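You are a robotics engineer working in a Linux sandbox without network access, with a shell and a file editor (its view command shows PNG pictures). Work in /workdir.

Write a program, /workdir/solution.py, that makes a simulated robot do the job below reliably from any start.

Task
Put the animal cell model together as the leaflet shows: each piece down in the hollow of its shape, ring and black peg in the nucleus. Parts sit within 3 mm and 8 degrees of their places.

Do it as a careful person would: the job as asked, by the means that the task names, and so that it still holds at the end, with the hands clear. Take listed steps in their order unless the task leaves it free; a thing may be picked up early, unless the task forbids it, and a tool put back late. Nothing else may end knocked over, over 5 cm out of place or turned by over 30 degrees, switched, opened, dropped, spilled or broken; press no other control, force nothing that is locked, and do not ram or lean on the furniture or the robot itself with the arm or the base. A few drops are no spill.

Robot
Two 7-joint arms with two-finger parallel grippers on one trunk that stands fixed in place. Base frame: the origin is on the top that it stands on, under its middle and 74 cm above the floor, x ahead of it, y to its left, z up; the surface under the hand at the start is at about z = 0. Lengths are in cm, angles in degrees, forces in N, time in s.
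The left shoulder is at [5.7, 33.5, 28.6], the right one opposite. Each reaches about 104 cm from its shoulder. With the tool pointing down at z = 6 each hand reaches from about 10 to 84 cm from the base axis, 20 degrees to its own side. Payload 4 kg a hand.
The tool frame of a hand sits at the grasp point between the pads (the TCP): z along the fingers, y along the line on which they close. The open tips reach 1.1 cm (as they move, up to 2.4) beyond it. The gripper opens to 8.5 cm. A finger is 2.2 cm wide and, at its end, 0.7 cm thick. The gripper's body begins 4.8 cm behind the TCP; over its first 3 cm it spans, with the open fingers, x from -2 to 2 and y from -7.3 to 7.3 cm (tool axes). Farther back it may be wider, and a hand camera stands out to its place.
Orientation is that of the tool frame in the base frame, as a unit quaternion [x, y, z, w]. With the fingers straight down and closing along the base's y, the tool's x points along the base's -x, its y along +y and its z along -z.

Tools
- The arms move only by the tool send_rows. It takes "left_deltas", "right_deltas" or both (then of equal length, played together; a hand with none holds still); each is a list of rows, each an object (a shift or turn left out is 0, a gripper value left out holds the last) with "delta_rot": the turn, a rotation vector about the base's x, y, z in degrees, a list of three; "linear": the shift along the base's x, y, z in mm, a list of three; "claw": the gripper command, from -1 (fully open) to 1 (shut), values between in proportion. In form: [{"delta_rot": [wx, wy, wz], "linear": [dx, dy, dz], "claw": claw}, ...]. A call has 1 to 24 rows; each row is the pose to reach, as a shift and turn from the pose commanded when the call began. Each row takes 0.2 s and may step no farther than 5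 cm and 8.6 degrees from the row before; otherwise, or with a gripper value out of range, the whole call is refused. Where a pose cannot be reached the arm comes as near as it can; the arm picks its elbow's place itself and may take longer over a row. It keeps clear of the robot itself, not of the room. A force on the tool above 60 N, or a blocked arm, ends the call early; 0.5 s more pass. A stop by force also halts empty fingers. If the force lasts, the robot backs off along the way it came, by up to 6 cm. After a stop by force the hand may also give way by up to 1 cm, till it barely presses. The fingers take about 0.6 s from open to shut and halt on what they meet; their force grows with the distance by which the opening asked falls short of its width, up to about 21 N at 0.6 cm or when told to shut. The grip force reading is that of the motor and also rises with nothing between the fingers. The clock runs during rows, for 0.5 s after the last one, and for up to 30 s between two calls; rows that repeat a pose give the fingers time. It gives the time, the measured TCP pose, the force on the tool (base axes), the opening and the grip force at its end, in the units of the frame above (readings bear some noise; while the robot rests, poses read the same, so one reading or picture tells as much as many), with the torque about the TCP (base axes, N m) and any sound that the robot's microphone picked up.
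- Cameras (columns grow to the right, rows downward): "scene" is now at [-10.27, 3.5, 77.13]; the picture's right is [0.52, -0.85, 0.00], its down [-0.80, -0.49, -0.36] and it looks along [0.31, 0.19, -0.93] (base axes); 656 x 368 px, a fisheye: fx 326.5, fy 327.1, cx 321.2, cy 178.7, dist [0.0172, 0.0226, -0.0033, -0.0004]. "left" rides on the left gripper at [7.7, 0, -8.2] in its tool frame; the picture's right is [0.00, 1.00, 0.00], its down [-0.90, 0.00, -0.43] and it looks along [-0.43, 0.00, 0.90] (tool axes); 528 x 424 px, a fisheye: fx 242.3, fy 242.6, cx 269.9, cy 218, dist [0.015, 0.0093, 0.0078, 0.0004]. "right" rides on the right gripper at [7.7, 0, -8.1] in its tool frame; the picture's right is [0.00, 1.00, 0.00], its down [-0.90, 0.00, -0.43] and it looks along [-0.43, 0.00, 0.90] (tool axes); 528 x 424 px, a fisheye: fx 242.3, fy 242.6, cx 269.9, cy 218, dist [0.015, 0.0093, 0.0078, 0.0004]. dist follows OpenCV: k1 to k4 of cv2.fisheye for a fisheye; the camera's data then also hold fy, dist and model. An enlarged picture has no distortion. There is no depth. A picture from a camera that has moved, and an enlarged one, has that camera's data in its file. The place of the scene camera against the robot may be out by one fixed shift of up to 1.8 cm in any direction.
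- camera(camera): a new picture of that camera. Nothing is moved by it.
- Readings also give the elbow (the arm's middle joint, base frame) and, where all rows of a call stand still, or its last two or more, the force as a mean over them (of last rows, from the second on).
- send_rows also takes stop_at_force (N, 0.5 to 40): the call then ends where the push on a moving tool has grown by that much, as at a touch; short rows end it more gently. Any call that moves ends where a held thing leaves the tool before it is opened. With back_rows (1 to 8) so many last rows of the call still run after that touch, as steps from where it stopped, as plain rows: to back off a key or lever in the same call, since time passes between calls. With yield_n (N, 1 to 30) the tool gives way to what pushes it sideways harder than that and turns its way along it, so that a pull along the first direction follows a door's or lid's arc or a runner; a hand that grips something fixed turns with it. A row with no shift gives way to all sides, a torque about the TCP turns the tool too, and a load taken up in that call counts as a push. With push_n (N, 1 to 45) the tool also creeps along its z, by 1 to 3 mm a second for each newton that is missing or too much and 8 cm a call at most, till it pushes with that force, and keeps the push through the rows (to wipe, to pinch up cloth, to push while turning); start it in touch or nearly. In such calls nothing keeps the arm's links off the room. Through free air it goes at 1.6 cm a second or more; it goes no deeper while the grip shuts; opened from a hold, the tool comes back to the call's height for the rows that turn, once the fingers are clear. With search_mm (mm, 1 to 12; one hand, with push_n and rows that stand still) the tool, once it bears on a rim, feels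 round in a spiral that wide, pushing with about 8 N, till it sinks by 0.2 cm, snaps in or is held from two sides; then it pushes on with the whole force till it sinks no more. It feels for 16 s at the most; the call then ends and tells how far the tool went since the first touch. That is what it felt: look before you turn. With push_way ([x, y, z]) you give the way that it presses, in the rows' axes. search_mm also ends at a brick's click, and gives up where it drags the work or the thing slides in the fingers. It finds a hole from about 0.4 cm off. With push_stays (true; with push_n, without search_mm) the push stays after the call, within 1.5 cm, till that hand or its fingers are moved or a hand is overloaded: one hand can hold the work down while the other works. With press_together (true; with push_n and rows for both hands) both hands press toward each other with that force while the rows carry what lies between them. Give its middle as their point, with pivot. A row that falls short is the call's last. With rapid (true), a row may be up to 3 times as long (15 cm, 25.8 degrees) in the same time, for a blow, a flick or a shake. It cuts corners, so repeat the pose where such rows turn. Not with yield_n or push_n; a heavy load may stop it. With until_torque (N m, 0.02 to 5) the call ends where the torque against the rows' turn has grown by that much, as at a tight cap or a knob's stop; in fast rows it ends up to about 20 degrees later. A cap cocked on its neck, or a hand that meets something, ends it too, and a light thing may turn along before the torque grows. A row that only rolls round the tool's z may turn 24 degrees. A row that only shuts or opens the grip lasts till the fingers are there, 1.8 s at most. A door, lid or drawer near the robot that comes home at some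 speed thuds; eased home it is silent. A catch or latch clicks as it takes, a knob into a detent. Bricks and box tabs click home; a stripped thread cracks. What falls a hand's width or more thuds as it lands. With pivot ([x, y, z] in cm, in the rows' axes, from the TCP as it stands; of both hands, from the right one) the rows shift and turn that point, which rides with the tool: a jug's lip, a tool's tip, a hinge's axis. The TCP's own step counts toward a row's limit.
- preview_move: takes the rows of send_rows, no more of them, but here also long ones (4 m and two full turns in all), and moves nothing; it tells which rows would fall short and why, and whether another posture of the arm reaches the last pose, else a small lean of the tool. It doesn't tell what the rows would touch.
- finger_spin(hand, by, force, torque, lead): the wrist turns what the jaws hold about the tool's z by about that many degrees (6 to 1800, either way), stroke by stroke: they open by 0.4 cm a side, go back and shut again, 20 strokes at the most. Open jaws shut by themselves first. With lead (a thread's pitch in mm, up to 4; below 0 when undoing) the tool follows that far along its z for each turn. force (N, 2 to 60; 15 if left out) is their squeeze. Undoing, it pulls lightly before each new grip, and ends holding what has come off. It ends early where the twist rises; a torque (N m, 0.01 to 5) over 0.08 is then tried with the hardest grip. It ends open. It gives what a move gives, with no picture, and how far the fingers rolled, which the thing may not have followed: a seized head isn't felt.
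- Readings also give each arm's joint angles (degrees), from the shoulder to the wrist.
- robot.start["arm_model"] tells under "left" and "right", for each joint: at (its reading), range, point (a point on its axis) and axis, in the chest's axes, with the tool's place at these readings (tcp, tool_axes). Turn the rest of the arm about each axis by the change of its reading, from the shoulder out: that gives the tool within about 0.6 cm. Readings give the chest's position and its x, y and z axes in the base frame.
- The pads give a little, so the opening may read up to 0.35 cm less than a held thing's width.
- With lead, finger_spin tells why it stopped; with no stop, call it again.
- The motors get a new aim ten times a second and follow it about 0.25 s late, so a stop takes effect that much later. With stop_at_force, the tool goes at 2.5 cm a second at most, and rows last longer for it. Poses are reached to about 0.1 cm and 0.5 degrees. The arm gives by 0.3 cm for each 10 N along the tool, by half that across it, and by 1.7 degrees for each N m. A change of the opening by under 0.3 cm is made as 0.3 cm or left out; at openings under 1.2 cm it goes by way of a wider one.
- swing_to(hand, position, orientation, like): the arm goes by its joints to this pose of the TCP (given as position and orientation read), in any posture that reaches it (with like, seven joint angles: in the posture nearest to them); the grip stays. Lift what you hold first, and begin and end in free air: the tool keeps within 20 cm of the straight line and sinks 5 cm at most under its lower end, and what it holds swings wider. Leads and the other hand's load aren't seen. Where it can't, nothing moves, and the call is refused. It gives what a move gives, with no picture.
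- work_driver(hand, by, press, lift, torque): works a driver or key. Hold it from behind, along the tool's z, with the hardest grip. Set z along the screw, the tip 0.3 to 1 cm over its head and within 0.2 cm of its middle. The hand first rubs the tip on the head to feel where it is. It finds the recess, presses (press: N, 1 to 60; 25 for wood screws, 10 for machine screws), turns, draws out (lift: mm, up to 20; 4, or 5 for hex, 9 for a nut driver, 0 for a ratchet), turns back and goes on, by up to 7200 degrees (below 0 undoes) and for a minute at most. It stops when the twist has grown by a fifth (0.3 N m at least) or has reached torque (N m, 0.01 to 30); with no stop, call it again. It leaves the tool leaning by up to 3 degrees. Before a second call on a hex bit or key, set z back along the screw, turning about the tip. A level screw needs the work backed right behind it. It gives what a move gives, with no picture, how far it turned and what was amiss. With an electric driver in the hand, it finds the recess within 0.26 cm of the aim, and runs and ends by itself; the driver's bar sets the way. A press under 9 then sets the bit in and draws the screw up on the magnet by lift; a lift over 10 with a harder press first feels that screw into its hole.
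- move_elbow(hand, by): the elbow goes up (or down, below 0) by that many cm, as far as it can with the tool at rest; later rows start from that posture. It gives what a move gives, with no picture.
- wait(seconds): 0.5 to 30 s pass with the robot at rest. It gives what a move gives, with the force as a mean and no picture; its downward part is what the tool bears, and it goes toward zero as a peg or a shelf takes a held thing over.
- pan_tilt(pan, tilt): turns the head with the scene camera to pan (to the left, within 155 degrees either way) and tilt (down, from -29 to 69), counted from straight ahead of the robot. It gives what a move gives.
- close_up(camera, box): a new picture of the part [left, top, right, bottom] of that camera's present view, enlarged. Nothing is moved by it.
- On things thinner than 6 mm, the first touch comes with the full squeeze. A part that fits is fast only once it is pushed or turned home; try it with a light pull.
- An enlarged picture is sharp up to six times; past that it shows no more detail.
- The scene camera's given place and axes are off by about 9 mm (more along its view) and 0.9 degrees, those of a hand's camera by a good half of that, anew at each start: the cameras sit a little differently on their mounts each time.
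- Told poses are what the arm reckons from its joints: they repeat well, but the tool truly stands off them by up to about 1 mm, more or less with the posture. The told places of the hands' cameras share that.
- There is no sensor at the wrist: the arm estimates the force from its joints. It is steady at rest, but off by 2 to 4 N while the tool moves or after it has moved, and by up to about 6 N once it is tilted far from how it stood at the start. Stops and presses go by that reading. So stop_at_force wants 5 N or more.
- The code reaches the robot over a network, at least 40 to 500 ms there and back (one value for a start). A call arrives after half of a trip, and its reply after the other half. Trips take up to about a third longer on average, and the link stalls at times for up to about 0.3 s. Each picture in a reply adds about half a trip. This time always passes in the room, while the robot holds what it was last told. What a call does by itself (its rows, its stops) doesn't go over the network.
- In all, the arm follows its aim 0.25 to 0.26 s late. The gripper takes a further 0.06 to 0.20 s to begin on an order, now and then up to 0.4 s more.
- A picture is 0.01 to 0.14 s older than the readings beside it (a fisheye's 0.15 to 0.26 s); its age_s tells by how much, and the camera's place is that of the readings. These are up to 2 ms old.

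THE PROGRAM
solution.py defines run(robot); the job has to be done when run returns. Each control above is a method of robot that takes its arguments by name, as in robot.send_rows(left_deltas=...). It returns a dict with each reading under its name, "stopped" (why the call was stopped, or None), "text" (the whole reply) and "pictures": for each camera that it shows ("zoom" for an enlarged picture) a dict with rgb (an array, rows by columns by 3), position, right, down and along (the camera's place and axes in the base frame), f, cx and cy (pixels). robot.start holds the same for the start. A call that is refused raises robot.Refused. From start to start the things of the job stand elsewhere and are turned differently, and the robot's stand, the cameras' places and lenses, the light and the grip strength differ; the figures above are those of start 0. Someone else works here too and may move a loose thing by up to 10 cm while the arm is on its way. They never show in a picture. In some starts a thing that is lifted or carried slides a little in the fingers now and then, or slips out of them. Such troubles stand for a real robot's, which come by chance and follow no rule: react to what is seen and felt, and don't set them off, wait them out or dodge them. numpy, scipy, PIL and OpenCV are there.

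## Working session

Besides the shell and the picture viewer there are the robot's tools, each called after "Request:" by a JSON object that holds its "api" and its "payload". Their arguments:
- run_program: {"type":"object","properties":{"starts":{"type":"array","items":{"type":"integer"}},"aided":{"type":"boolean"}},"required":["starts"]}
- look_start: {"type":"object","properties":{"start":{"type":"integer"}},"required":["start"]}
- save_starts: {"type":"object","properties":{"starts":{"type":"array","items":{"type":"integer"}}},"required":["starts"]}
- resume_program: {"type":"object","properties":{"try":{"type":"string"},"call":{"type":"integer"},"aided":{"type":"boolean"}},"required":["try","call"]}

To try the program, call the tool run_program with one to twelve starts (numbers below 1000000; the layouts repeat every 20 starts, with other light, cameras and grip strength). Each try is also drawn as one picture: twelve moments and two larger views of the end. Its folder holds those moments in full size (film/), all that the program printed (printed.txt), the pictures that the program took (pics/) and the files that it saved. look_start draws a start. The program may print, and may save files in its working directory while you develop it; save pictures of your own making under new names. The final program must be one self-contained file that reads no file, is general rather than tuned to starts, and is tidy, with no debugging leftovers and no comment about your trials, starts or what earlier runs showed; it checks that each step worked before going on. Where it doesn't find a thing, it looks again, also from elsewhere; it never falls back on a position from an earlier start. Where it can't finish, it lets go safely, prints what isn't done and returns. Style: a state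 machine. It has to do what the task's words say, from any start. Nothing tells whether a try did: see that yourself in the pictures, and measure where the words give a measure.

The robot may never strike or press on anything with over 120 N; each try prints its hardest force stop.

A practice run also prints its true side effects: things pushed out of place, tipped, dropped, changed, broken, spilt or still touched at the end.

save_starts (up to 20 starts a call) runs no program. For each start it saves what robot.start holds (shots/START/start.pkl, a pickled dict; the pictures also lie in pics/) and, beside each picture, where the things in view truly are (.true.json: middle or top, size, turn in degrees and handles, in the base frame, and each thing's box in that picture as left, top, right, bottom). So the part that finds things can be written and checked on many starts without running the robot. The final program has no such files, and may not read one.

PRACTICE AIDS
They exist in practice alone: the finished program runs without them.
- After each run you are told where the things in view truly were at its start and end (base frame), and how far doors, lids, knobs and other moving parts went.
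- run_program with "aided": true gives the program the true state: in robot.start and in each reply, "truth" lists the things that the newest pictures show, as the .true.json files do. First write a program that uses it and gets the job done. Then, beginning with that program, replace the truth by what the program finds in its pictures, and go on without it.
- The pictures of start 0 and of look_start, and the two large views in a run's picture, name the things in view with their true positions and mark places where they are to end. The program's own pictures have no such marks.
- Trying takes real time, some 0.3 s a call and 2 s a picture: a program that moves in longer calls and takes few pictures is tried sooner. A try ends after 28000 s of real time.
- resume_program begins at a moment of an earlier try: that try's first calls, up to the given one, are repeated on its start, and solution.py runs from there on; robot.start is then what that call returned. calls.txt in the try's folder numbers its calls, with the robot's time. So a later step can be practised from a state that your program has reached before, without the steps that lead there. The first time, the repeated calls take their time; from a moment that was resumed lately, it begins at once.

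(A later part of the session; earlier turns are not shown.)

```bash
cd /workdir && wc -l src/*.py && cat src/g_arm.py
```

```text
   232 src/a_geom.py
   198 src/b_model.py
   373 src/c_view.py
   253 src/d_pieces.py
   245 src/f_scene.py
   328 src/g_arm.py
   262 src/h_plan.py
   506 src/i_job.py
  2397 total


# ---------------------------------------------------------------------------------------------
# The arms
# ---------------------------------------------------------------------------------------------

def hand_turn(heading, tilt=0.0):
    """The tool pointing down, its camera toward the heading. A positive tilt raises the camera."""
    return turn(Z_AXIS, heading) @ turn(Y_AXIS, -tilt) @ np.diag([1.0, -1.0, -1.0])


def swing_and_heading(pose):
    swing = shortest_turn(-Z_AXIS, pose[:3, 2])
    return rotation_vector(swing), yaw_of(swing.T @ pose[:3, :3])


def separation(a, b):
    """How far two poses lie apart, in cm and in degrees."""
    step = difference(a, b)
    return float(np.linalg.norm(step[:3])), float(np.degrees(np.linalg.norm(step[3:])))


def straight(start, goal, pace):
    """The rows of a straight move, at most pace cm each."""
    length, angle = separation(goal, start)
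    count = int(np.ceil(max(length / pace, angle / min(Arm.TURN_PACE, 6 * pace), 1e-6)))
    step = difference(goal, start)
    return [nudged(start, step * (k + 1) / count) for k in range(count)]


def way_out(tool):
    """The steepest direction in which the open fingers slide off what lies between them."""
    return unit(Z_AXIS - tool[:3, 1] * tool[2, 1])


class Link:
    """The robot, with the newest of its readings."""

    def __init__(self, robot):
        self.robot, self.start = robot, robot.start
        self.readings = dict(robot.start)

    def call(self, name, **arguments):
        reply = getattr(self.robot, name)(**arguments)
        self.readings.update(reply)
        return reply

    def attempt(self, name, **arguments):
        """The reply to a call, or None if it was refused."""
        try:
            return self.call(name, **arguments)
        except self.robot.Refused as refusal:
            print(f"{name} was refused: {refusal}")
            return None


class Arm:
    """One arm: its kinematics, its moves and its hand's camera."""
    WRIST, UPPER_ARM, NEAREST, FARTHEST = 31.0, 42.1, 25.2, 72.0
    HOME = np.radians([-20, 15, 0, 80, 0, 85, 0])
    PACE, TURN_PACE, ROWS = 4.2, 7.8, 21
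    MOUNT = make_pose(turn(Y_AXIS, -25.5) @ turn(Z_AXIS, 90), (7.7, 0, -8.15))

    def __init__(self, link, side):
        self.link, self.side = link, side
        model = link.start["arm_model"][side]
        chest = make_pose(np.array(link.start["chest axes"]).T, link.start["chest position"])
        self.zero, self.limits = np.radians(model["at"]), np.radians(model["range"])
        self.pivots, self.axes = apply(chest, model["point"]), unit(model["axis"]) @ chest[:3, :3].T
        self.zero_tool = chest @ make_pose(Rotation.from_matrix(np.array(model["tool_axes"]).T).as_matrix(),
                                           model["tcp"])
        self.shoulder = np.r_[self.pivots[0, :2], self.pivots[1, 2]]
        self.lens = link.start["pictures"][side]
        self.camera = Camera()

    def reading(self, name):
        return self.link.readings[f"{self.side}_{name}"]

    @property
    def tool(self):
        return make_pose(Rotation.from_quat(self.reading("orientation")).as_matrix(), self.reading("position"))

    @property
    def joints(self):
        return np.radians(self.reading("joint angles"))

    @property
    def opening(self):
        return float(np.clip(self.reading("grip_width"), 0, Gripper.FULL))

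    def chain(self, joints):
        """The tool's pose, and the joints' points and axes."""
        turns = Rotation.from_rotvec(self.axes * (joints - self.zero)[:, None]).as_matrix()
        rotation, shift, pivots, axes = np.eye(3), np.zeros(3), [], []
        for pivot, axis, own in zip(self.pivots, self.axes, turns):
            pivots.append(rotation @ pivot + shift)
            axes.append(rotation @ axis)
            rotation = rotation @ own
            shift = pivots[-1] - rotation @ pivot
        return make_pose(rotation, shift) @ self.zero_tool, np.array(pivots), np.array(axes)

    def follow(self, joints, rows):
        """The joint angles after these rows, or None if they come too near a joint's end."""
        margins = np.radians([8, 4, 8, 1, 8, 4, 8])
        low, high = np.minimum(self.limits[:, 0] + margins, joints), np.maximum(self.limits[:, 1] - margins, joints)
        weights = np.array([0.01] * 3 + [1.0] * 3)
        for row in rows:
            for _ in range(6):
                tool, pivots, axes = self.chain(joints)
                miss = difference(row, tool) * weights
                if np.abs(miss).max() < 0.002:
                    break
                jacobian = np.c_[np.cross(axes, tool[:3, 3] - pivots), axes].T * weights[:, None]
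                joints = joints + jacobian.T @ np.linalg.solve(jacobian @ jacobian.T + 1e-5 * np.eye(6), miss)
            else:
                return None
            if (joints < low - 0.005).any() or (joints > high + 0.005).any() or pivots[3, 2] < 22:
                return None
        return joints

    def wrist_offset(self, tools):
        return tools[..., :3, 3] - self.WRIST * tools[..., :3, 2] - self.shoulder

    def twist(self, tools):
        """The camera's heading, counted from the direction that leads away from the shoulder."""
        camera, z = tools[..., :3, 0], tools[..., :3, 2]
        camera = camera[..., :2] + z[..., :2] * (camera[..., 2] / np.maximum(1 - z[..., 2], 0.1))[..., None]
        wrist = self.wrist_offset(tools)
        return wrapped(np.degrees(np.arctan2(camera[..., 1], camera[..., 0]) - np.arctan2(wrist[..., 1], wrist[..., 0])))

    def strain(self, tools):
        """How awkward these tool poses are for the arm: 0 is easy, infinity is out of reach."""
        wrist = self.wrist_offset(tools)
        span, from_above = np.linalg.norm(wrist, axis=-1), np.linalg.norm(wrist - self.UPPER_ARM * Z_AXIS, axis=-1)
        cost = 2 * ramp(span, 29, self.NEAREST) + 2 * ramp(span, 64, self.FARTHEST) + 2 * ramp(from_above, 41, 36)
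        cost = cost + 3 * ramp(np.abs(self.twist(tools)), 135, 175)
        return np.where((span > self.NEAREST) & (span < self.FARTHEST) & (from_above > 36), cost, np.inf)

    def discomfort(self, points, margin=0):
        """How awkward it is to work at these points of the table; 0 where it is easy."""
        span = np.linalg.norm(points[..., :2] - self.shoulder[:2], axis=-1)
        return (6 * ramp(span - margin, 27, 17) + 3 * ramp(span + 2 * margin, 62, 71)
                + 50 * ramp(span + margin, 72, 85))

    def effort(self, start, goals):
        """About how many seconds it takes from one tool pose to others."""
        way = np.linalg.norm(goals[..., :3, 3] - start[..., :3, 3], axis=-1)
        return np.maximum(way / self.PACE, np.abs(self.twist(goals) - self.twist(start)) / self.TURN_PACE) * 0.2

    def glide(self, start, goal, spin, level, bulge, points, shares):
        """Poses on the way from start to goal, with the points above a level and the wrist in reach."""
        (swing, heading), (last_swing, _) = swing_and_heading(start), swing_and_heading(goal)
        share = shares[:, None]
        poses = np.tile(np.eye(4), (len(shares), 1, 1))
        turns = Rotation.from_rotvec(swing + share * (last_swing - swing)) * \
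            Rotation.from_rotvec(np.radians(heading + share * spin) * Z_AXIS)
        poses[:, :3, :3] = turns.as_matrix() @ hand_turn(0)
        poses[:, :3, 3] = start[:3, 3] + share * (goal[:3, 3] - start[:3, 3])
        poses[:, 0, 3] -= bulge * np.minimum(1, 2.5 * np.sin(np.pi * shares))
        poses[:, 2, 3] = np.maximum(poses[:, 2, 3], level - (poses[:, 2, :3] @ points.T).min(1))
        for height, radius in ((0, 28), (self.UPPER_ARM, 39)):
            wrist = self.wrist_offset(np.array([start, goal, *poses])) - height * Z_AXIS
            radius, wrist = min(radius, *np.linalg.norm(wrist[:2], axis=1)), wrist[2:]
            lack = np.sqrt(np.maximum(radius ** 2 - wrist[:, 2] ** 2, 0)) - np.linalg.norm(wrist[:, :2], axis=1)
            poses[:, :2, 3] += unit(wrist[:, :2]) * np.maximum(lack, 0)[:, None]
        return poses

    def route(self, scene, start, joints, goal, load=np.zeros((0, 3)), pace=PACE):
        """Rows that lead up, across and down to the goal, and the joint angles there; or None.

        load: the points of what the hand holds, in the tool frame.
        """
        points = np.vstack([Gripper.HULL, load])
        spin = wrapped(swing_and_heading(goal)[1] - swing_and_heading(start)[1])
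        spins = sorted((spin, spin - np.copysign(360, spin)), key=lambda s: abs(self.twist(start) + s))
        fine = np.linspace(0, 1, 121)
        for spin in spins[:2 if abs(self.twist(start) + spins[1]) < 290 else 1]:
            tries = 0
            for rise, bulge in ((0, 0), (2, 0), (0, 7), (2, 7), (8, 0), (2, 14), (8, 14), (23, 0)):
                way = partial(self.glide, start, goal, spin, scene.travel_level + rise, bulge, points)
                poses = way(fine)
                checked = poses[::3]
                if scene.headroom(points @ checked[:, :3, :3].transpose(0, 2, 1) + checked[:, None, :3, 3]).min() < 0:
                    continue
                turns = Rotation.from_matrix(poses[:, :3, :3])
                steps = np.maximum(np.linalg.norm(np.diff(poses[:, :3, 3], axis=0), axis=1) / pace,
                                   np.degrees((turns[1:] * turns[:-1].inv()).magnitude()) / self.TURN_PACE)
                run = np.r_[0, np.cumsum(steps + 1e-9)]
                rows = list(way(np.interp(np.linspace(0, run[-1], int(run[-1]) + 2), run, fine)))
                if separation(start, rows[0])[0] > 0.2:
                    rows = straight(start, rows[0], min(pace, 2.5)) + rows
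                if separation(goal, rows[-1])[0] > 0.2:
                    rows += [rows[-1]] + straight(rows[-1], goal, min(pace, 2.5))
                end = self.follow(joints, rows)
                if end is not None:
                    return rows, end
                tries += 1
                if tries == 2:
                    break
        return None

    def deltas(self, rows):
        """The rows as the robot takes them. Their turns run on past half a turn."""
        deltas, rotation = [], np.zeros(3)
        for row in rows:
            step = difference(row, self.tool)
            rotation = min((step[3:], step[3:] - 2 * np.pi * unit(step[3:])), key=lambda way: np.linalg.norm(way - rotation))
            deltas.append({"linear": (step[:3] * 10).tolist(), "delta_rot": np.degrees(rotation).tolist()})
        return {f"{self.side}_deltas": deltas}

    def accepts(self, rows):
        """Whether the robot itself finds these rows in reach."""
        kept = [rows[k] for k in np.unique(np.linspace(0, len(rows) - 1, 24).round().astype(int))]
        reply = self.link.attempt("preview_move", **self.deltas(kept))
        return reply is None or f"{self.side} hand would fall short" not in reply

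    def play(self, rows, opening=None, **options):
        """Sends the rows. Tells whether the hand came to the last of them without a stop."""
        for part in np.array_split(np.array(rows), -(-len(rows) // self.ROWS)):
            deltas = self.deltas(part)
            if opening is not None:
                deltas[f"{self.side}_deltas"][0]["claw"] = float(np.clip(1 - 2 * opening / Gripper.FULL, -1, 1))
            reply = self.link.attempt("send_rows", **deltas, **options)
            length, angle = separation(self.tool, part[-1])
            if reply is None or reply["stopped"] or length > 0.7 or angle > 3:
                return False
        return True

    def travel(self, rows, opening=None):
        """Sends the rows and lets the hand come to rest."""
        return self.play(list(rows) + [rows[-1]] * 2, opening)

    def go_home(self, scene):
        """Brings the hand high and to its own side, with the elbow up. Tells whether it is there."""
        homes = [np.r_[self.HOME[:6], np.radians(roll)] for roll in range(-135, 136, 15)]
        homes = sorted(((self.chain(joints)[0], joints) for joints in homes), key=lambda home: self.effort(self.tool, home[0]))
        for tool, joints in homes:
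            way = self.route(scene, self.tool, self.joints, tool)
            if way and self.play(way[0]):
                break
        else:
            tool, joints = homes[0]
            self.play(straight(self.tool, shifted(self.tool, (0, 0, max(tool[2, 3] - self.tool[2, 3], 0))), self.PACE))
        if np.abs(self.joints - joints).max() > np.radians(20):
            self.link.attempt("swing_to", hand=self.side, position=tool[:3, 3].tolist(),
                           orientation=Rotation.from_matrix(tool[:3, :3]).as_quat().tolist(),
                           like=np.degrees(joints).tolist())
        return separation(self.tool, tool)[0] < 3

    def raise_elbow(self):
        """Undoes the sideways drift of the elbow, with the tool at rest."""
        _, pivots, _ = self.chain(self.joints)
        axis = unit(pivots[5] - pivots[1])
        out = pivots[3] - pivots[1] - axis * ((pivots[3] - pivots[1]) @ axis)
        sag = np.linalg.norm(out) * np.linalg.norm(axis[:2]) - out[2]
        if sag > 1.0:
            self.link.attempt("move_elbow", hand=self.side, by=float(sag))

    def go(self, scene, goal, load=np.zeros((0, 3)), pace=PACE, opening=None):
        """Travels above the pieces to a pose. Tells whether the hand is there."""
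        way = self.route(scene, self.tool, self.joints, goal, load, pace)
        return bool(way) and self.travel(way[0], opening)

    def feel(self, goal, pace, force=8):
        """A straight move that ends at a touch."""
        return self.play(straight(self.tool, goal, pace), stop_at_force=force)

    def feel_round(self, radius):
        """Bears lightly on a rim and feels round it for the hole."""
        self.link.call("send_rows", **self.deltas([self.tool] * 2), push_n=8, push_way=[0, 0, -1], search_mm=10 * radius)

    def back_out(self, height):
        """Rises by this height, the way that the fingers slide off what lies between them."""
        way = way_out(self.tool)
        return self.play(straight(self.tool, shifted(self.tool, way * height / way[2]), 1.3))

    def grip(self, opening):
        claw = float(np.clip(1 - 2 * opening / Gripper.FULL, -1, 1))
        self.link.call("send_rows", **{f"{self.side}_deltas": [{"claw": claw}]})

    def picture(self, point, half):
        """An enlarged view of what lies within about half cm of a point."""
        lens, (height, width) = self.lens, self.lens["rgb"].shape[:2]
        local = apply(inverse(self.tool @ self.MOUNT @ self.camera.correction), point)
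        angle = np.radians(angle_between(local, Z_AXIS))
        middle = np.array([lens["cx"], lens["cy"]]) + unit(local[:2]) * lens["f"] * angle
        radius = min(lens["f"] * np.arctan(half / np.linalg.norm(local)), height // 2 - 1)
        middle = np.clip(middle, radius, np.array([width, height]) - radius)
        box = np.r_[middle - radius, middle + radius].round().astype(int).tolist()
        reply = self.link.call("close_up", camera=self.side, box=box)
        return View(reply["pictures"]["zoom"], self.camera, self.tool, self.opening)

    def look(self, scene, point, distance, half, slant=(0, 0), unlike=(), twist=None, opening=Gripper.FULL):
        """Brings the camera about this far from a point and takes a view of it, or returns None.

        slant: the wanted angles (degrees, along x and y) of the eye from straight above the point.
        unlike: views from whose directions this one is to differ. twist: the one wanted.
        """
        slants = slant + np.vstack([[(0, 0)], oval(7, 7, 6), oval(14, 14, 10), oval(22, 22, 14), oval(32, 32, 14)])
        toward = at_height(unit(slants) * np.sin(np.radians(np.linalg.norm(slants, axis=1)))[:, None],
                           np.cos(np.radians(np.linalg.norm(slants, axis=1))))
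        slant_cost = (np.linalg.norm(slants - slant, axis=1) / 14) ** 2
        for view in unlike:
            apart = np.degrees(np.arccos(np.clip(toward @ unit(view.eye - point), -1, 1)))
            slant_cost += 12 * ramp(apart, 26, 8)
        tilts, headings = (grid.ravel() for grid in np.meshgrid((-24, -12, 0, 12, 24), np.arange(0, 360, 15)))
        turns = np.array([hand_turn(*both) for both in zip(headings, tilts)])
        tools = np.tile(np.eye(4), (len(toward), len(turns), 1, 1))
        tools[..., :3, :3] = turns
        tools[..., :3, 3] = point + distance * toward[:, None] - turns @ self.MOUNT[:3, 3]
        sight = np.einsum("dk,tkj->dtj", -toward, turns @ self.MOUNT[:3, :3])
        sideways, upward = np.degrees(np.arcsin(sight[..., 0])), -np.degrees(np.arctan2(sight[..., 1], sight[..., 2]))
        spare = max(28 - np.degrees(np.arctan(half / distance)), 2)
        cost = slant_cost[:, None] + self.strain(tools) + 0.4 * self.effort(self.tool, tools) + np.maximum(tilts / 40, -tilts / 16)
        cost += (np.maximum(np.abs(upward - 14) - spare, 0) / 4) ** 2 + (sideways / 15) ** 2
        if twist is not None:
            cost += (wrapped(self.twist(tools) - twist) / 15) ** 2
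        tools, cost, tries = tools.reshape(-1, 4, 4), cost.ravel(), 0
        while cost.min() < 30 and tries < 25:
            tool, cost[cost.argmin()] = tools[cost.argmin()], np.inf
            if scene.headroom(apply(tool, Gripper.HULL)).min() < 0.5:
                continue
            way = self.route(scene, self.tool, self.joints, tool)
            if way and self.accepts(way[0]) and self.travel(way[0], opening):
                return self.picture(point, half)
            tries += 1
            cost += 2 * ramp(np.linalg.norm(tools[:, :3, :3] - tool[:3, :3], axis=(1, 2)), 1.0, 0.3)
        return None
```

```bash
cd /workdir && cat src/h_plan.py
```

```text
# ---------------------------------------------------------------------------------------------
# Planning a grasp together with the setting down
# ---------------------------------------------------------------------------------------------

@dataclass
class Hold:
    """The tool's pose in the frame of the piece that it holds, and the width between its pads."""
    tool: np.ndarray
    width: float


@dataclass
class Goal:
    """A pose to bring a piece to: in a slot of the model, or on a free spot to be taken up afresh."""
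    pose: np.ndarray
    slot: Slot = None
    cost: float = 0.0


@dataclass
class Plan:
    kind: Kind
    pose: np.ndarray
    hold: Hold
    goal: Goal
    opening: float
    release: float
    cost: float


def slot_goals(scene, kind):
    spins = np.linspace(0, 360, kind.symmetry or 24, endpoint=False)
    return [Goal(scene.body @ slot.pose @ flat_pose(0, 0, 0, spin), slot) for slot in scene.vacant(kind) for spin in spins]


def spot_goals(scene, arms, kind, pose, up):
    """Poses on free spots in easy reach of these arms, with this direction of the piece's frame pointing up."""
    ground, solid, free = scene.ground, kind.solid, scene.free_ground()
    spots = at_height(ground.places[::6, ::6].reshape(-1, 2), ground.floor[::6, ::6].ravel())
    spots = spots[free[::6, ::6].ravel() > 1.5]
    turns = [turn(Z_AXIS, yaw) @ shortest_turn(up, Z_AXIS) for yaw in range(0, 360, 15)]
    room = np.array([free[ground.cells(spots[:, None] + solid.surface[::5] @ each.T)].min(1) for each in turns]).T
    cost = np.linalg.norm(spots - pose[:3, 3], axis=1) / 12 + 3 * ramp(spots[:, 0], 22, 10)
    cost += 2 * sum(arm.discomfort(spots, 5) for arm in arms)
    cost = np.where(room > 1.5, cost[:, None] + 3 * ramp(room, 6, 1.5), np.inf)
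    height, goals = -(solid.hull @ up).min(), []
    for _ in range(6):
        if not np.isfinite(cost).any():
            break
        k = cost.min(1).argmin()
        goals += [Goal(make_pose(each, spots[k] + (0, 0, height)), None, price)
                  for each, price in zip(turns, cost[k]) if np.isfinite(price)]
        cost[np.linalg.norm(spots - spots[k], axis=1) < 7] = np.inf
    for goal in goals if abs(up[2]) < 0.5 else ():
        foot = np.degrees(np.arctan2(-goal.pose[1, 2], -goal.pose[0, 2]))
        raising = make_pose(hand_turn(foot, 58), goal.pose[:3, 3] + (0, 0, 2.5))
        goal.cost += min(arms[0].strain(raising), 8) + 5 * ramp(abs(arms[0].twist(raising)), 70, 130)
        goal.cost += 6 * (scene.clearance(apply(raising, Gripper.HULL)).min() < 0)
    return [goal for goal in goals
            if np.linalg.norm(goal.pose[:3, 3] - pose[:3, 3]) > 6 or turn_between(kind, goal.pose, pose) > 40]


def resting_ways(kind, pose):
    """The directions of the piece's frame to set upward on a free spot, the most useful first.

    A piece that lies high on its side may also be set on the edge of its foot, from where it settles upright.
    """
    now, solid = pose[2, :3], kind.solid
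    ways = [Z_AXIS, -Z_AXIS] if kind.reversible else [Z_AXIS]
    if lean_of(pose) < 35:
        return ways[:1]
    side = unit(now * (1, 1, 0))
    if abs(now[2]) < 0.3 and np.degrees(np.arctan2(solid.height / 2, solid.height_of_middle(side))) < 33:
        ways.append(unit(side + 0.93 * Z_AXIS))
    sides = []
    for up in sorted(solid.rests, key=lambda up: -up @ now):
        if len(sides) < 6 and all(angle_between(up, other) > 40 for other in sides):
            sides.append(up)
    return [up for up in ways + sides if angle_between(up, now) < 112]


def side_pinches(kind, ups):
    """Pinches across a piece's walls: the point between the pads, the tool's rotation, and a cost."""
    grips = [(*grip, 0.7 * rank) for rank, grip in enumerate(kind.grips)] or [(0, 0, way, 0) for way in range(0, 180, 15)]
    for up in ups:
        if kind.grips and abs(up[2]) < 0.5:
            grips += [(0, 0, np.degrees(np.arctan2(up[1], up[0])) + 90, 5)] + [(*grip, 3) for grip in kind.end_grips]
    for x, y, direction, cost in grips:
        for heading in (direction + 90, direction - 90):
            for tilt in range(-170, 181, 10 if angle_between(*ups) < 45 else 5):
                yield np.array([x, y, 0.0]), hand_turn(heading, tilt), cost


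def end_pinches(up):
    """Pinches of a lying piece by its top and its foot."""
    down = -unit(up * (1, 1, 0))
    for closing in (Z_AXIS, -Z_AXIS):
        rotation = np.c_[np.cross(closing, down), closing, down]
        for aside in (0, -0.45, 0.45, -0.85, 0.85):
            for tilt in (0, -7, 7, -15, 15, 30):
                yield aside * rotation[:, 0], rotation @ turn(Y_AXIS, tilt), 1 + 3 * abs(aside)


def pinches(kind, ups, most_lean):
    """The pinches that suit a piece with each of these two directions up, with their costs."""
    lying = abs(ups[0][2]) < 0.6 and abs(ups[1][2]) < 0.75
    for point, rotation, cost in [*side_pinches(kind, ups), *(end_pinches(ups[0]) if lying else ())]:
        local = np.array(ups) @ rotation
        leans, askew = np.degrees(np.arccos(np.clip(-local[:, 2], -1, 1))), np.abs(local[:, 1]).max()
        if leans[0] < 66 and leans[1] < most_lean and local[:, 0].min() > -0.72 and askew < 0.7:
            camera_low = ramp(-local[:, 0], 0.3, 0.72).sum()
            yield point, rotation, cost + leans[0] / 30 + leans[1] / 5 + 6 * camera_low + 12 * askew


def make_hold(solid, point, rotation, floors):
    """The hold whose pads reach as deep as the floors, given as (up, level), allow; None if too shallow."""
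    half, pad = Gripper.PAD_HALF_WIDTH, point
    for up, level in floors:
        lowest = pad @ up - half * (abs(rotation[:, 0] @ up) + abs(rotation[:, 2] @ up))
        pad = pad + up * max(level - lowest, 0)
    heights = np.arange(solid.FOOT_CHAMFER - solid.height / 2, solid.height / 2 - solid.chamfer, 0.05)
    by_ends = abs(rotation[2, 1]) > 0.9
    contact = np.outer(np.arange(-0.6, 0.6, 0.05), floors[0][0]) if by_ends else point + np.outer(heights, Z_AXIS)
    contact = (contact - pad) @ rotation
    if 0.05 * np.sum((np.abs(contact[:, 0]) < half - 0.15) & (contact[:, 2] < half - 0.15)) < 0.3:
        return None
    wall = (np.vstack([solid.hull] + [at_height(solid.outline.points, z) for z in heights[::4]]) - pad) @ rotation
    between = wall[(np.abs(wall[:, 0]) < half + 0.05) & (wall[:, 2] < half), 1]
    width = float(np.ptp(between)) if len(between) else np.inf
    if width > Gripper.FULL - 0.9:
        return None
    offset = (0, (between.max() + between.min()) / 2, half - Gripper.reach(width))
    return Hold(make_pose(rotation, pad + rotation @ offset), width)


def hand_fits(scene, solid, pose, hold, opening, margin=0.1):
    """Whether the hand has room to close on a piece at this pose, and to leave it with this opening."""
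    tool = pose @ hold.tool
    for width, lift in ((opening, 0), (hold.width, 0), (opening, 1.2), (opening, 2.6)):
        points, wanted = Gripper.points(round(width, 1))
        points = apply(tool, points) + lift * way_out(tool)
        if (scene.clearance(points) - wanted).min() < margin:
            return False
        near = points[np.linalg.norm(points - pose[:3, 3], axis=1) < solid.radius + 0.5]
        if width == opening and len(near) and solid.distance(apply(inverse(pose), near)).min() < margin:
            return False
    return True


def above_pick(scene, solid, pose, hold):
    """Where the hand waits over a piece, clear of it."""
    tool = pose @ hold.tool
    level = max(scene.travel_level, apply(pose, solid.hull)[:, 2].max() + 1.5)
    lowest = apply(tool, Gripper.points(round(hold.width, 1))[0])[:, 2].min()
    return shifted(tool, way_out(tool) * max(level - lowest, 2.5) / way_out(tool)[2])


def above_goal(scene, solid, goal):
    """The pose of the piece when it is carried over its goal."""
    bottom = solid.lowest(goal.pose)
    return shifted(goal.pose, (0, 0, max(scene.travel_level - bottom, (goal.slot.sunk if goal.slot else 0) + 1.2)))


CARRY_PACE = 3.0


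def rehearse_pick(scene, arm, solid, pose, hold):
    """The rows down to a piece and up again, and the joint angles after them; None if the arm cannot follow."""
    hover = above_pick(scene, solid, pose, hold)
    there = arm.route(scene, arm.tool, arm.joints, hover)
    dip = [pose @ hold.tool, hover]
    joints = there and arm.follow(there[1], dip)
    return None if joints is None else (there[0] + dip, joints)


def rehearse_carry(scene, arm, solid, hold, pick, goal):
    """The rows of the pick and on to the goal; None if the arm cannot follow."""
    rows, joints = pick
    load = apply(inverse(hold.tool), solid.surface[::3])
    carry = arm.route(scene, rows[-1], joints, above_goal(scene, solid, goal) @ hold.tool, load)
    down = [goal.pose @ hold.tool]
    return rows + carry[0] + down if carry and arm.follow(carry[1], down) is not None else None


def make_plan(scene, arm, kind, pose, goals, preview=True):
    """The easiest plan that takes a piece to one of the goals, which all have the same side of it up."""
    solid = kind.solid
    ups = (pose[2, :3], goals[0].pose[2, :3]) if goals else ()
    ways = list(pinches(kind, ups, 31 if goals[0].slot else 66)) if goals else []
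    if not ways:
        return None
    sunk = goals[0].slot.sunk if goals[0].slot else 0
    backs, openings, releases = (0, 0.35, 0.68), (1.7, 0.9), (1.2, 0.7)
    rough = np.array([make_pose(rotation, point - rotation[:, 2]) for point, rotation, _ in ways])
    picks, places = pose @ rough, np.array([goal.pose for goal in goals]) @ rough[:, None]
    cost = np.array([way[2] for way in ways]) + arm.strain(picks) + 0.25 * arm.effort(arm.tool, picks)
    cost = cost[:, None] + arm.strain(places) + 0.3 * arm.effort(picks[:, None], places) + [goal.cost for goal in goals]
    cost = (cost[:, None, :, None, None] + np.reshape([0, 1.5, 3.5], (3, 1, 1, 1))
            + np.reshape([0, 2.0], (2, 1)) + np.array([0, 1.2])).astype(np.float32)

    @lru_cache(maxsize=None)
    def hold_of(way, back):
        floors = [(up, (solid.hull @ up).min() + rim + 0.2 + backs[back]) for up, rim in zip(ups, (0, sunk))]
        return make_hold(solid, *ways[way][:2], floors)

    @lru_cache(maxsize=None)
    def pick_of(way, back):
        return rehearse_pick(scene, arm, solid, pose, hold_of(way, back))

    known = {}

    def fits(place, hold, extra):
        key = (np.round(place @ hold.tool, 2) + 0.0).tobytes(), extra
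        if key not in known:
            known[key] = hand_fits(scene, solid, place, hold, min(hold.width + extra, Gripper.FULL))
        return known[key]

    rehearsals = 0
    for _ in range(2500):
        way, back, goal, opening, release = np.unravel_index(cost.argmin(), cost.shape)
        if np.isinf(cost.min()) or rehearsals == 40:
            break
        hold = hold_of(way, back)
        if hold is None:
            cost[way, back] = np.inf
        elif not fits(pose, hold, openings[opening]):
            cost[way, back, :, opening] = np.inf
        elif not fits(goals[goal].pose, hold, releases[release]):
            cost[way, back, goal, :, release] = np.inf
        elif pick_of(way, back) is None:
            rehearsals += 1
            cost[way] = np.inf
        else:
            rows = rehearse_carry(scene, arm, solid, hold, pick_of(way, back), goals[goal])
            if rows and (not preview or arm.accepts(rows)):
                widths = np.minimum(hold.width + np.array([openings[opening], releases[release]]), Gripper.FULL)
                return Plan(kind, pose, hold, goals[goal], *widths, cost.min())
            rehearsals += 1
            cost[way] += 0.5
            cost[way, :, goal] = np.inf
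    return None


def plan_for_slot(scene, arm, kind, pose, preview=True):
    return make_plan(scene, arm, kind, pose, slot_goals(scene, kind), preview) if lean_of(pose) < 35 else None


def plan_for_spot(scene, arm, taker, kind, pose):
    """A plan that sets a piece on a free spot, standing if it can be, for the taker to go on from."""
    plans = (make_plan(scene, arm, kind, pose, spot_goals(scene, (arm, taker), kind, pose, up))
             for up in resting_ways(kind, pose))
    return next(filter(None, plans), None)


def levelled(kind, pose):
    """The pose of a round piece, spun about its axis until its x is level."""
    if kind.symmetry:
        return pose
    x = unit(np.cross(Z_AXIS, pose[:3, 2])) if 2 < lean_of(pose) < 178 else unit(X_AXIS - pose[:3, 2] * pose[0, 2])
    return make_pose(np.c_[x, np.cross(pose[:3, 2], x), pose[:3, 2]], pose[:3, 3])
```

```bash
cd /workdir && cat src/i_job.py
```

```text
# ---------------------------------------------------------------------------------------------
# The job
# ---------------------------------------------------------------------------------------------

class State(Enum):
    START = auto()
    FIND_BODY = auto()
    CALIBRATE = auto()
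    SURVEY = auto()
    CHOOSE = auto()
    SEEK = auto()
    INSPECT = auto()
    PLAN = auto()
    GRASP = auto()
    CARRY = auto()
    ALIGN = auto()
    INSERT = auto()
    CHECK = auto()
    SET_DOWN = auto()
    PUT_BACK = auto()
    DROPPED = auto()
    RECOVER = auto()
    REVIEW = auto()
    PARK = auto()
    DONE = auto()


class Job:
    """The state machine. Each state has a method of its name, which returns the next state."""
    TRIES_PER_PIECE, SEARCHES, REVIEWS, RECOVERIES, MOST_STEPS = 14, 4, 3, 12, 1500

    def __init__(self, robot):
        link = Link(robot)
        self.arm, self.idle = Arm(link, "right"), Arm(link, "left")
        self.scene = Scene([self.arm.shoulder, self.idle.shoulder])
        self.calibrated, self.handed_over = set(), set()
        self.overviews = []
        self.tries, self.searches = Counter(), Counter()
        self.body_searches = self.reviews = self.recoveries = 0
        self.kind = self.point = self.pose = self.move = self.in_hand = self.grip_width = None
        self.swapped, self.misses, self.doubts = False, 0, 0

    def run(self):
        state = State.START
        for _ in range(self.MOST_STEPS):
            try:
                state = getattr(self, state.name.lower())()
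            except Exception as trouble:
                print(f"{state.name} went wrong: {trouble!r}")
                state = State.DONE if state is State.PARK else State.RECOVER
            if state is State.DONE:
                break
        else:
            self.park()
        missing = [slot.kind.name for slot in SLOTS if slot not in self.scene.seated]
        print(f"Not in place: {', '.join(missing)}." if missing else "The cell model is complete.")

    # Finding the way about

    def start(self):
        self.idle.go_home(self.scene)
        self.arm.go_home(self.scene)
        return State.FIND_BODY

    def find_body(self):
        self.body_searches += 1
        if self.body_searches > 5 or not self.locate_body() or not self.locate_leaflet():
            return State.PARK
        return State.CALIBRATE

    def calibrate(self):
        arm, scene, sightings = self.arm, self.scene, []
        side = np.sign(arm.twist(arm.tool))
        for along, distance, slant, twist in ((0, 36, (-14, 8), 110), (9, 20, (0, 0), 30), (-9, 20, (0, 0), 30),
                                              (0, 22, (-12, -8), -70)):
            view = arm.look(scene, apply(scene.body, (along, 0, Body.TOP)), distance, distance / 2, slant, twist=side * twist)
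            if view:
                fit = refine_body([view], scene.body, (), (1.2, 0.8, 0.5, 0.3, 0.15, 0.1), UNCALIBRATED)
                sightings += [(view, fit.pose)] * (fit.quality > 0.5)
        if len(sightings) < 3:
            return State.FIND_BODY
        camera, body, error = calibrate(sightings)
        if error > 0.035:
            return State.FIND_BODY
        arm.camera, scene.body = camera, body
        if not self.calibrated:
            scene.leaflet = search_leaflet([view.through(camera) for view in self.overviews])[0]
        self.calibrated.add(arm)
        self.take_in(sightings[0][0].through(camera))
        return State.SURVEY

    def survey(self):
        self.sweep((12, 0))
        if self.idle in self.calibrated:
            return State.CHOOSE
        self.swap()
        return State.CALIBRATE

    # Choosing the next piece and finding out how it lies

    def choose(self):
        scene = self.scene
        kinds = [kind for kind in scene.loose_kinds
                 if kind.host not in scene.loose_kinds and self.tries[kind] < self.TRIES_PER_PIECE * kind.count]
        if not kinds:
            return State.REVIEW
        self.kind = kind = kinds[0]
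        least = 0.45 if self.searches[kind] < self.SEARCHES - 1 else 0.15
        known = sorted((sighting for sighting in scene.sightings if sighting.kind is kind and sighting.weight > least),
                       key=lambda sighting: -sighting.weight)[:len(scene.vacant(kind))]
        if not known:
            return State.SEEK
        sighting = min(known, key=lambda s: np.linalg.norm(s.point - self.arm.tool[:3, 3]) + 40 * (s.weight < 0.7))
        scene.sightings.remove(sighting)
        return self.turn_to(sighting.point)

    def seek(self):
        """Looks for a missing piece: round the body, then all over the table from ever new sides."""
        scene, count = self.scene, self.searches[self.kind]
        self.searches[self.kind] += 1
        if count >= self.SEARCHES:
            self.tries[self.kind] = self.TRIES_PER_PIECE * self.kind.count
        elif count == 0:
            for along in (-14, 14):
                self.look_round(scene.body[:3, 3] + (along, 0, 2))
        else:
            for _ in range(2):
                self.sweep(((-12, 0), (0, 18), (0, -18))[count % 3], (0, 21, 41, 56))
                self.swap()
        return State.CHOOSE

    def inspect(self):
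        """Measures the piece from two sides, and from more where it lies or fits badly."""
        scene, kind = self.scene, self.kind
        self.tries[kind] += 1
        if self.tries[kind] > self.TRIES_PER_PIECE * kind.count:
            return State.CHOOSE
        self.arm.raise_elbow()
        slant = turn(Z_AXIS, 137 * self.doubts)[:2, 0] * min(14, 14 * self.doubts)
        self.doubts += 1
        views, blobs = [], []
        while len(blobs) < 2:
            blobs += self.sight(views, slant)
            if views[-1] is None:
                return self.lost() if self.swapped else self.hand_over()
            if len(views) > 2 * len(blobs):
                return self.lost()
        self.point, apart = meeting_point(blobs)
        if apart > 0.8 or not -0.5 < self.point[2] < 9:
            self.point = blobs[-1].view.on_level(blobs[-1].middle, 2.0)
            return self.lost()
        if BODY.plate.distance(apply(inverse(scene.body), self.point)) < 2 and not self.track_body(views):
            self.locate_body()
        fit = fit_piece(blobs, scene.solids())
        lying = lean_of(fit.pose) > 45
        if fit.quality < 0.6 or lying and not kind.reversible:
            for slant in [sign * 42 * unit(fit.pose[:2, 2]) for sign in (1, -1)] if lying else [(0, 0)]:
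                blobs += self.sight(views, slant)
            fit = fit_piece(blobs, scene.solids())
        if fit.quality < 0.4 or not scene.allows(kind.solid, fit.pose):
            return State.CHOOSE
        self.pose, self.doubts = levelled(kind, fit.pose), 0
        scene.forget(kind, self.pose)
        for slot in scene.vacant(kind):
            if scene.is_in(slot, self.pose):
                scene.seat(slot, self.pose)
                return State.CHOOSE
        scene.map_ground([blob.view for blob in blobs], (kind.solid, self.pose))
        return State.PLAN

    def plan(self):
        scene, kind, pose = self.scene, self.kind, self.pose
        move = plan_for_slot(scene, self.arm, kind, pose)
        if not self.swapped and kind not in self.handed_over and (move is None or move.cost > 9):
            rival = plan_for_slot(scene, self.idle, kind, pose, preview=False)
            if rival and rival.cost + 4 < (move.cost if move else 18):
                return self.hand_over()
        taker = min((self.arm, self.idle), key=lambda arm: self.slot_discomfort(arm) + (arm is self.idle))
        self.move = move or plan_for_spot(scene, self.arm, taker, kind, pose)
        if self.move:
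            return State.GRASP
        if not self.swapped:
            return self.hand_over()
        self.tries[kind] += 3
        scene.remember(kind, self.point, 0.5)
        return State.CHOOSE

    # Moving a piece

    def grasp(self):
        arm, scene, kind, move = self.arm, self.scene, self.kind, self.move
        if not arm.go(scene, above_pick(scene, kind.solid, move.pose, move.hold), opening=move.opening):
            return State.INSPECT
        view = arm.picture(move.pose[:3, 3], kind.solid.radius + 2)
        fit = refine_piece([view], kind, move.pose, scene.solids(), leeway=(1, 1, 0.01, 0.1, 0.1, 10 if kind.symmetry else 0.1))
        shift, angle = separation(fit.pose, move.pose)
        if fit.quality < 0.35 or shift > 0.45 or angle > 7:
            return State.INSPECT
        move.pose = fit.pose
        pick = move.pose @ move.hold.tool
        arm.play([shifted(pick, way_out(pick) * ((arm.tool - pick)[:3, 3] @ way_out(pick)))])
        arm.feel(pick, 0.5)
        short = apply(inverse(pick), arm.tool[:3, 3])
        if np.linalg.norm(short) < 0.3:
            arm.grip(0)
            self.grip_width = arm.opening
            if abs(self.grip_width - move.hold.width + 0.1) < 0.45:
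                self.in_hand = shifted(inverse(move.hold.tool), -short * (1, 0, 1))
                self.misses = 0
                self.handed_over.discard(kind)
                arm.back_out(above_pick(scene, kind.solid, move.pose, move.hold)[2, 3] - arm.tool[2, 3])
                return State.CARRY if self.holding() else State.DROPPED
            arm.grip(move.opening)
        arm.back_out(4)
        return State.INSPECT

    def carry(self):
        move = self.move
        if not self.bring(above_goal(self.scene, self.kind.solid, move.goal)):
            return State.PUT_BACK if self.holding() else State.DROPPED
        return State.ALIGN if move.goal.slot else State.SET_DOWN

    def align(self):
        """Brings the piece just over its hollow, measuring both in the same pictures."""
        arm, scene, move, solid = self.arm, self.scene, self.move, self.kind.solid
        for height in (0.7, 0.35):
            view = arm.picture(self.held[:3, 3] - (0, 0, 1), max(6.5, solid.radius + 1.5))
            if not self.holding():
                return State.DROPPED
            if not self.measure_held(view):
                return State.PUT_BACK
            body = scene.body
            tracked = self.track_body([view], [(solid, self.held)])
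            found = tracked or self.locate_body(opening=None)
            move.goal.pose = scene.body @ inverse(body) @ move.goal.pose
            if not tracked:
                self.misses += 1
                return State.CARRY if found and self.misses < 4 else State.PUT_BACK
            if not hand_fits(scene, solid, move.goal.pose, Hold(inverse(self.in_hand), move.hold.width), move.release, -0.3):
                return State.PUT_BACK
            over = self.tool_at_goal(move.goal.slot.sunk + height)
            arm.play(straight(arm.tool, shifted(over, (0, 0, max(arm.tool[2, 3] - over[2, 3], 0))), 1.0))
            if not arm.feel(over, 0.5):
                return self.miss()
        return State.INSERT

    def insert(self):
        arm, rim = self.arm, self.move.goal.slot.sunk
        goal = self.tool_at_goal(0)
        arm.feel(goal, 0.25)
        if self.misses and rim - 0.45 < arm.tool[2, 3] - goal[2, 3] < rim + 0.3:
            arm.feel_round(0.4)
        if not self.holding():
            return State.DROPPED
        if arm.tool[2, 3] - goal[2, 3] > rim - 0.45:
            return self.miss()
        self.let_go(self.move.release)
        return State.CHECK

    def check(self):
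        slot, scene = self.move.goal.slot, self.scene
        self.point = (scene.body @ slot.pose)[:3, 3]
        view = self.arm.picture(self.point, max(6.5, self.kind.solid.radius + 1.5))
        return State.CHOOSE if self.confirm(slot, view) else State.INSPECT

    def set_down(self):
        """Sets the piece on its free spot, to be taken up afresh."""
        self.measure_held(self.arm.picture(self.held[:3, 3], self.kind.solid.radius + 2))
        goal = self.tool_at_goal(-0.25)
        self.arm.play([shifted(goal, (0, 0, self.arm.tool[2, 3] - goal[2, 3]))])
        if self.arm.feel(shifted(goal, (0, 0, 1.0)), 0.5):
            self.arm.feel(goal, 0.2, force=6)
        if not self.holding():
            return State.DROPPED
        point = self.held[:3, 3]
        self.let_go(self.move.release)
        return self.turn_to(point)

    def put_back(self):
        """Returns the piece to where it was taken, or failing that lowers it where it is."""
        move = self.move
        move.goal, move.release = Goal(move.pose), move.opening
        if not self.bring(above_goal(self.scene, self.kind.solid, move.goal)):
            if not self.holding():
                return State.DROPPED
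            move.goal = Goal(shifted(self.held, (0, 0, -self.kind.solid.lowest(self.held))))
        return State.SET_DOWN

    def dropped(self):
        print(f"The {self.kind.name} slipped from the fingers.")
        self.point = np.r_[self.held[:2, 3], 2.0]
        self.let_go(min(self.grip_width + 0.6, Gripper.FULL))
        return self.lost()

    def recover(self):
        """Goes on from a step that broke off."""
        self.recoveries += 1
        if self.recoveries > self.RECOVERIES:
            return State.PARK
        if self.holding():
            return State.PUT_BACK
        return State.CHOOSE if len(self.calibrated) == 2 else State.FIND_BODY

    # Finishing

    def review(self):
        """Looks the whole model over, and takes up again whatever is not in its place."""
        scene, wrong = self.scene, []
        self.reviews += 1
        if self.reviews > self.REVIEWS or not self.locate_body():
            return State.PARK
        for along in (-6.5, 6.5):
            view = self.arm.look(scene, apply(scene.body, (along, 0, 4)), 26, 11.5)
            wrong += [slot for slot in list(scene.seated) if slot.pose[0, 3] * along > 0 and not self.confirm(slot, view)]
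        for slot in wrong:
            del scene.seated[slot]
            scene.remember(slot.kind, (scene.body @ slot.pose)[:3, 3], 1.0)
        if len(scene.seated) == len(SLOTS):
            return State.PARK
        self.tries, self.searches = Counter({kind: count // 2 for kind, count in self.tries.items()}), Counter()
        return State.CHOOSE

    def park(self):
        if self.holding():
            self.put_back()
            self.set_down()
        self.arm.go_home(self.scene)
        return State.DONE

    # Looking

    def locate_body(self, opening=Gripper.FULL):
        """Finds the body from high above, from one place after another."""
        for x, y in ((32, 5), (30, -12), (30, 22), (42, 5), (22, 5)):
            view = self.arm.look(self.scene, np.array([x, y, 2.0]), 46, 24, (8, 0), opening=opening)
            if view:
                body = refine_body([view], search_body(view), (), (0.8, 0.5, 0.3, 0.2)).pose
                solids = [(slot.kind.solid, body @ pose) for slot, pose in self.scene.seated.items()]
                fit = refine_body([view], body, solids, (0.4, 0.3, 0.2, 0.15), UNCALIBRATED)
                if fit.quality > 0.5 and fit.count > 50:
                    self.scene.body = refine_body([view], body, solids, (0.8, 0.4, 0.3, 0.2)).pose
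                    self.overviews = [view]
                    return True
        print("The cell body was not found.")
        return False

    def locate_leaflet(self):
        """Finds the leaflet in the overview, or else in views of the far side of the table."""
        camera = Camera(self.arm.camera.correction, self.arm.camera.gains * colour_gains(self.overviews, self.scene.body))
        for y in (5, -15, 25, None):
            leaflet, share = search_leaflet([view.through(camera) for view in self.overviews])
            if share > 0.4:
                self.scene.leaflet = leaflet
                return True
            if y is not None:
                self.overviews += filter(None, [self.arm.look(self.scene, np.array([52.0, y, 6]), 46, 26, (-22, 0))])
        print("The leaflet was not found.")
        return False

    def take_in(self, view):
        if view:
            self.scene.notice(view)
            self.scene.map_ground([view])

    def sweep(self, slant, rows=(21, 41)):
        """Looks over the arm's own side of the table."""
        for aside in rows:
            middle = np.array([33, self.scene.body[1, 3] + np.sign(self.arm.shoulder[1]) * aside, 1])
            view = self.arm.look(self.scene, middle, 38, 22, slant)
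            if view:
                self.take_in(view)
                for along in (-11, 11):
                    self.take_in(self.arm.picture(middle + (along, 0, 0), 14))

    def look_round(self, point):
        view = self.arm.look(self.scene, point, 33, 16)
        self.take_in(view)
        return view

    def sight(self, views, slant):
        """The piece's blob, if any, in one more view from near, which is added to the views."""
        half = max(7, self.kind.solid.radius + 2.7)
        views.append(self.arm.look(self.scene, self.point, 21, half, slant, filter(None, views)))
        for again in (True, False):
            blobs = self.scene.blobs(views[-1], [self.kind]) if views[-1] else []
            blobs = [blob for blob in blobs if blob.misses(self.point) < 5 and blob.weight > 0.05]
            if not blobs:
                return []
            blob = max(blobs, key=lambda blob: blob.weight - 0.12 * blob.misses(self.point))
            centred, point = blob.misses(self.point) < 2, blob.view.on_level(blob.middle, self.point[2])
            if len(views) == 1:
                self.point = point
            if blob.whole and centred or not again:
                return [blob]
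            views[-1] = self.arm.picture(point, half)

    def track_body(self, views, solids=()):
        """Measures the body afresh in views from near. Tells whether it is still about where it was."""
        views = [view for view in views if view]
        fit = self.scene.fit_body(views, solids)
        if fit.count < 30 or fit.quality < 0.6:
            wide = self.arm.picture(views[-1].on_level(views[-1].size * (0.5, 0.3), Body.TOP), 20)
            fit = self.scene.fit_body(views + [wide], solids)
        if fit.quality < 0.5 or fit.count < 20:
            return False
        self.scene.body = fit.pose
        return True

    def lost(self):
        """Looks round the place where the piece was last thought to be."""
        self.scene.sightings = [s for s in self.scene.sightings
                                if s.kind is not self.kind or np.linalg.norm(s.point[:2] - self.point[:2]) > 12]
        self.look_round(self.point)
        return State.CHOOSE

    def confirm(self, slot, view):
        """Whether a piece sits in its slot, by this view or else by two more from near."""
        scene, kind = self.scene, slot.kind
        spin = 10 if kind.symmetry else 0.1

        def seen_in(views, leeway, least):
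            if not all(views) or not self.track_body(views, [(kind.solid, scene.body @ slot.pose)]):
                return False
            fits = [refine_piece(views, kind, scene.body @ slot.pose, scene.solids(slot), reaches, leeway=(*leeway, spin))
                    for reaches in ((0.2, 0.12, 0.08, 0.06), (0.4, 0.25, 0.15, 0.08, 0.06))]
            fit = max(fits, key=lambda fit: fit.quality)
            if fit.quality < least or not scene.is_in(slot, fit.pose):
                return False
            scene.seat(slot, fit.pose)
            return True

        if seen_in([view], (1, 1, 0.01, 0.1, 0.1), 0.55):
            return True
        views = []
        for _ in range(2):
            views.append(self.arm.look(scene, (scene.body @ slot.pose)[:3, 3], 19, 7, unlike=filter(None, views)))
        return seen_in(views, (1, 1, 1, 5, 5), 0.4)

    # Choosing and changing hands

    def slot_discomfort(self, arm):
        return min(arm.discomfort((self.scene.body @ slot.pose)[:3, 3]) for slot in self.scene.vacant(self.kind))

    def turn_to(self, point):
        """Takes up the piece at this point with the arm that suits it best."""
        self.point, self.swapped = point, False
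        active, idle = (arm.discomfort(point) + self.slot_discomfort(arm) for arm in (self.arm, self.idle))
        if idle + 2 < active:
            self.swap()
        return State.INSPECT

    def swap(self):
        self.arm.go_home(self.scene)
        self.arm, self.idle = self.idle, self.arm

    def hand_over(self):
        self.swap()
        self.swapped = True
        self.handed_over.add(self.kind)
        return State.INSPECT

    # The piece in the hand

    @property
    def held(self):
        return self.arm.tool @ self.in_hand

    def holding(self):
        return self.in_hand is not None and self.arm.opening > max(self.grip_width - 0.5, 0.6)

    def measure_held(self, view):
        """Measures how the piece sits in the fingers. Tells whether that could be made out."""
        fit = refine_held(view, self.kind, self.held, self.scene.solids())
        if fit.quality > 0.45:
            self.in_hand = inverse(self.arm.tool) @ fit.pose
        return fit.quality > 0.45

    def miss(self):
        """Lifts the piece off what it met, to try once more or to give it up."""
        self.misses += 1
        self.arm.back_out(1.5 if self.misses < 3 else 3)
        return State.ALIGN if self.misses < 3 else State.PUT_BACK

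    def tool_at_goal(self, height):
        """The tool's pose with the piece this high over its goal."""
        goal, offset = self.move.goal, np.array([0, 0, height], float)
        if goal.slot and goal.slot.kind.host:
            host = Slot(goal.slot.kind.host, 0)
            offset += 0.7 * self.scene.body[:3, :3] @ (self.scene.seated[host] - host.pose)[:3, 3]
        return shifted(goal.pose, offset) @ inverse(self.in_hand)

    def bring(self, pose):
        """Carries the piece to a pose. Tells whether it is there, still in the hand."""
        load = apply(self.in_hand, self.kind.solid.surface[::3])
        return self.arm.go(self.scene, pose @ inverse(self.in_hand), load, CARRY_PACE) and self.holding()

    def let_go(self, opening):
        self.arm.grip(opening)
        self.in_hand = None
        self.arm.back_out(4)


def run(robot):
    Job(robot).run()
```

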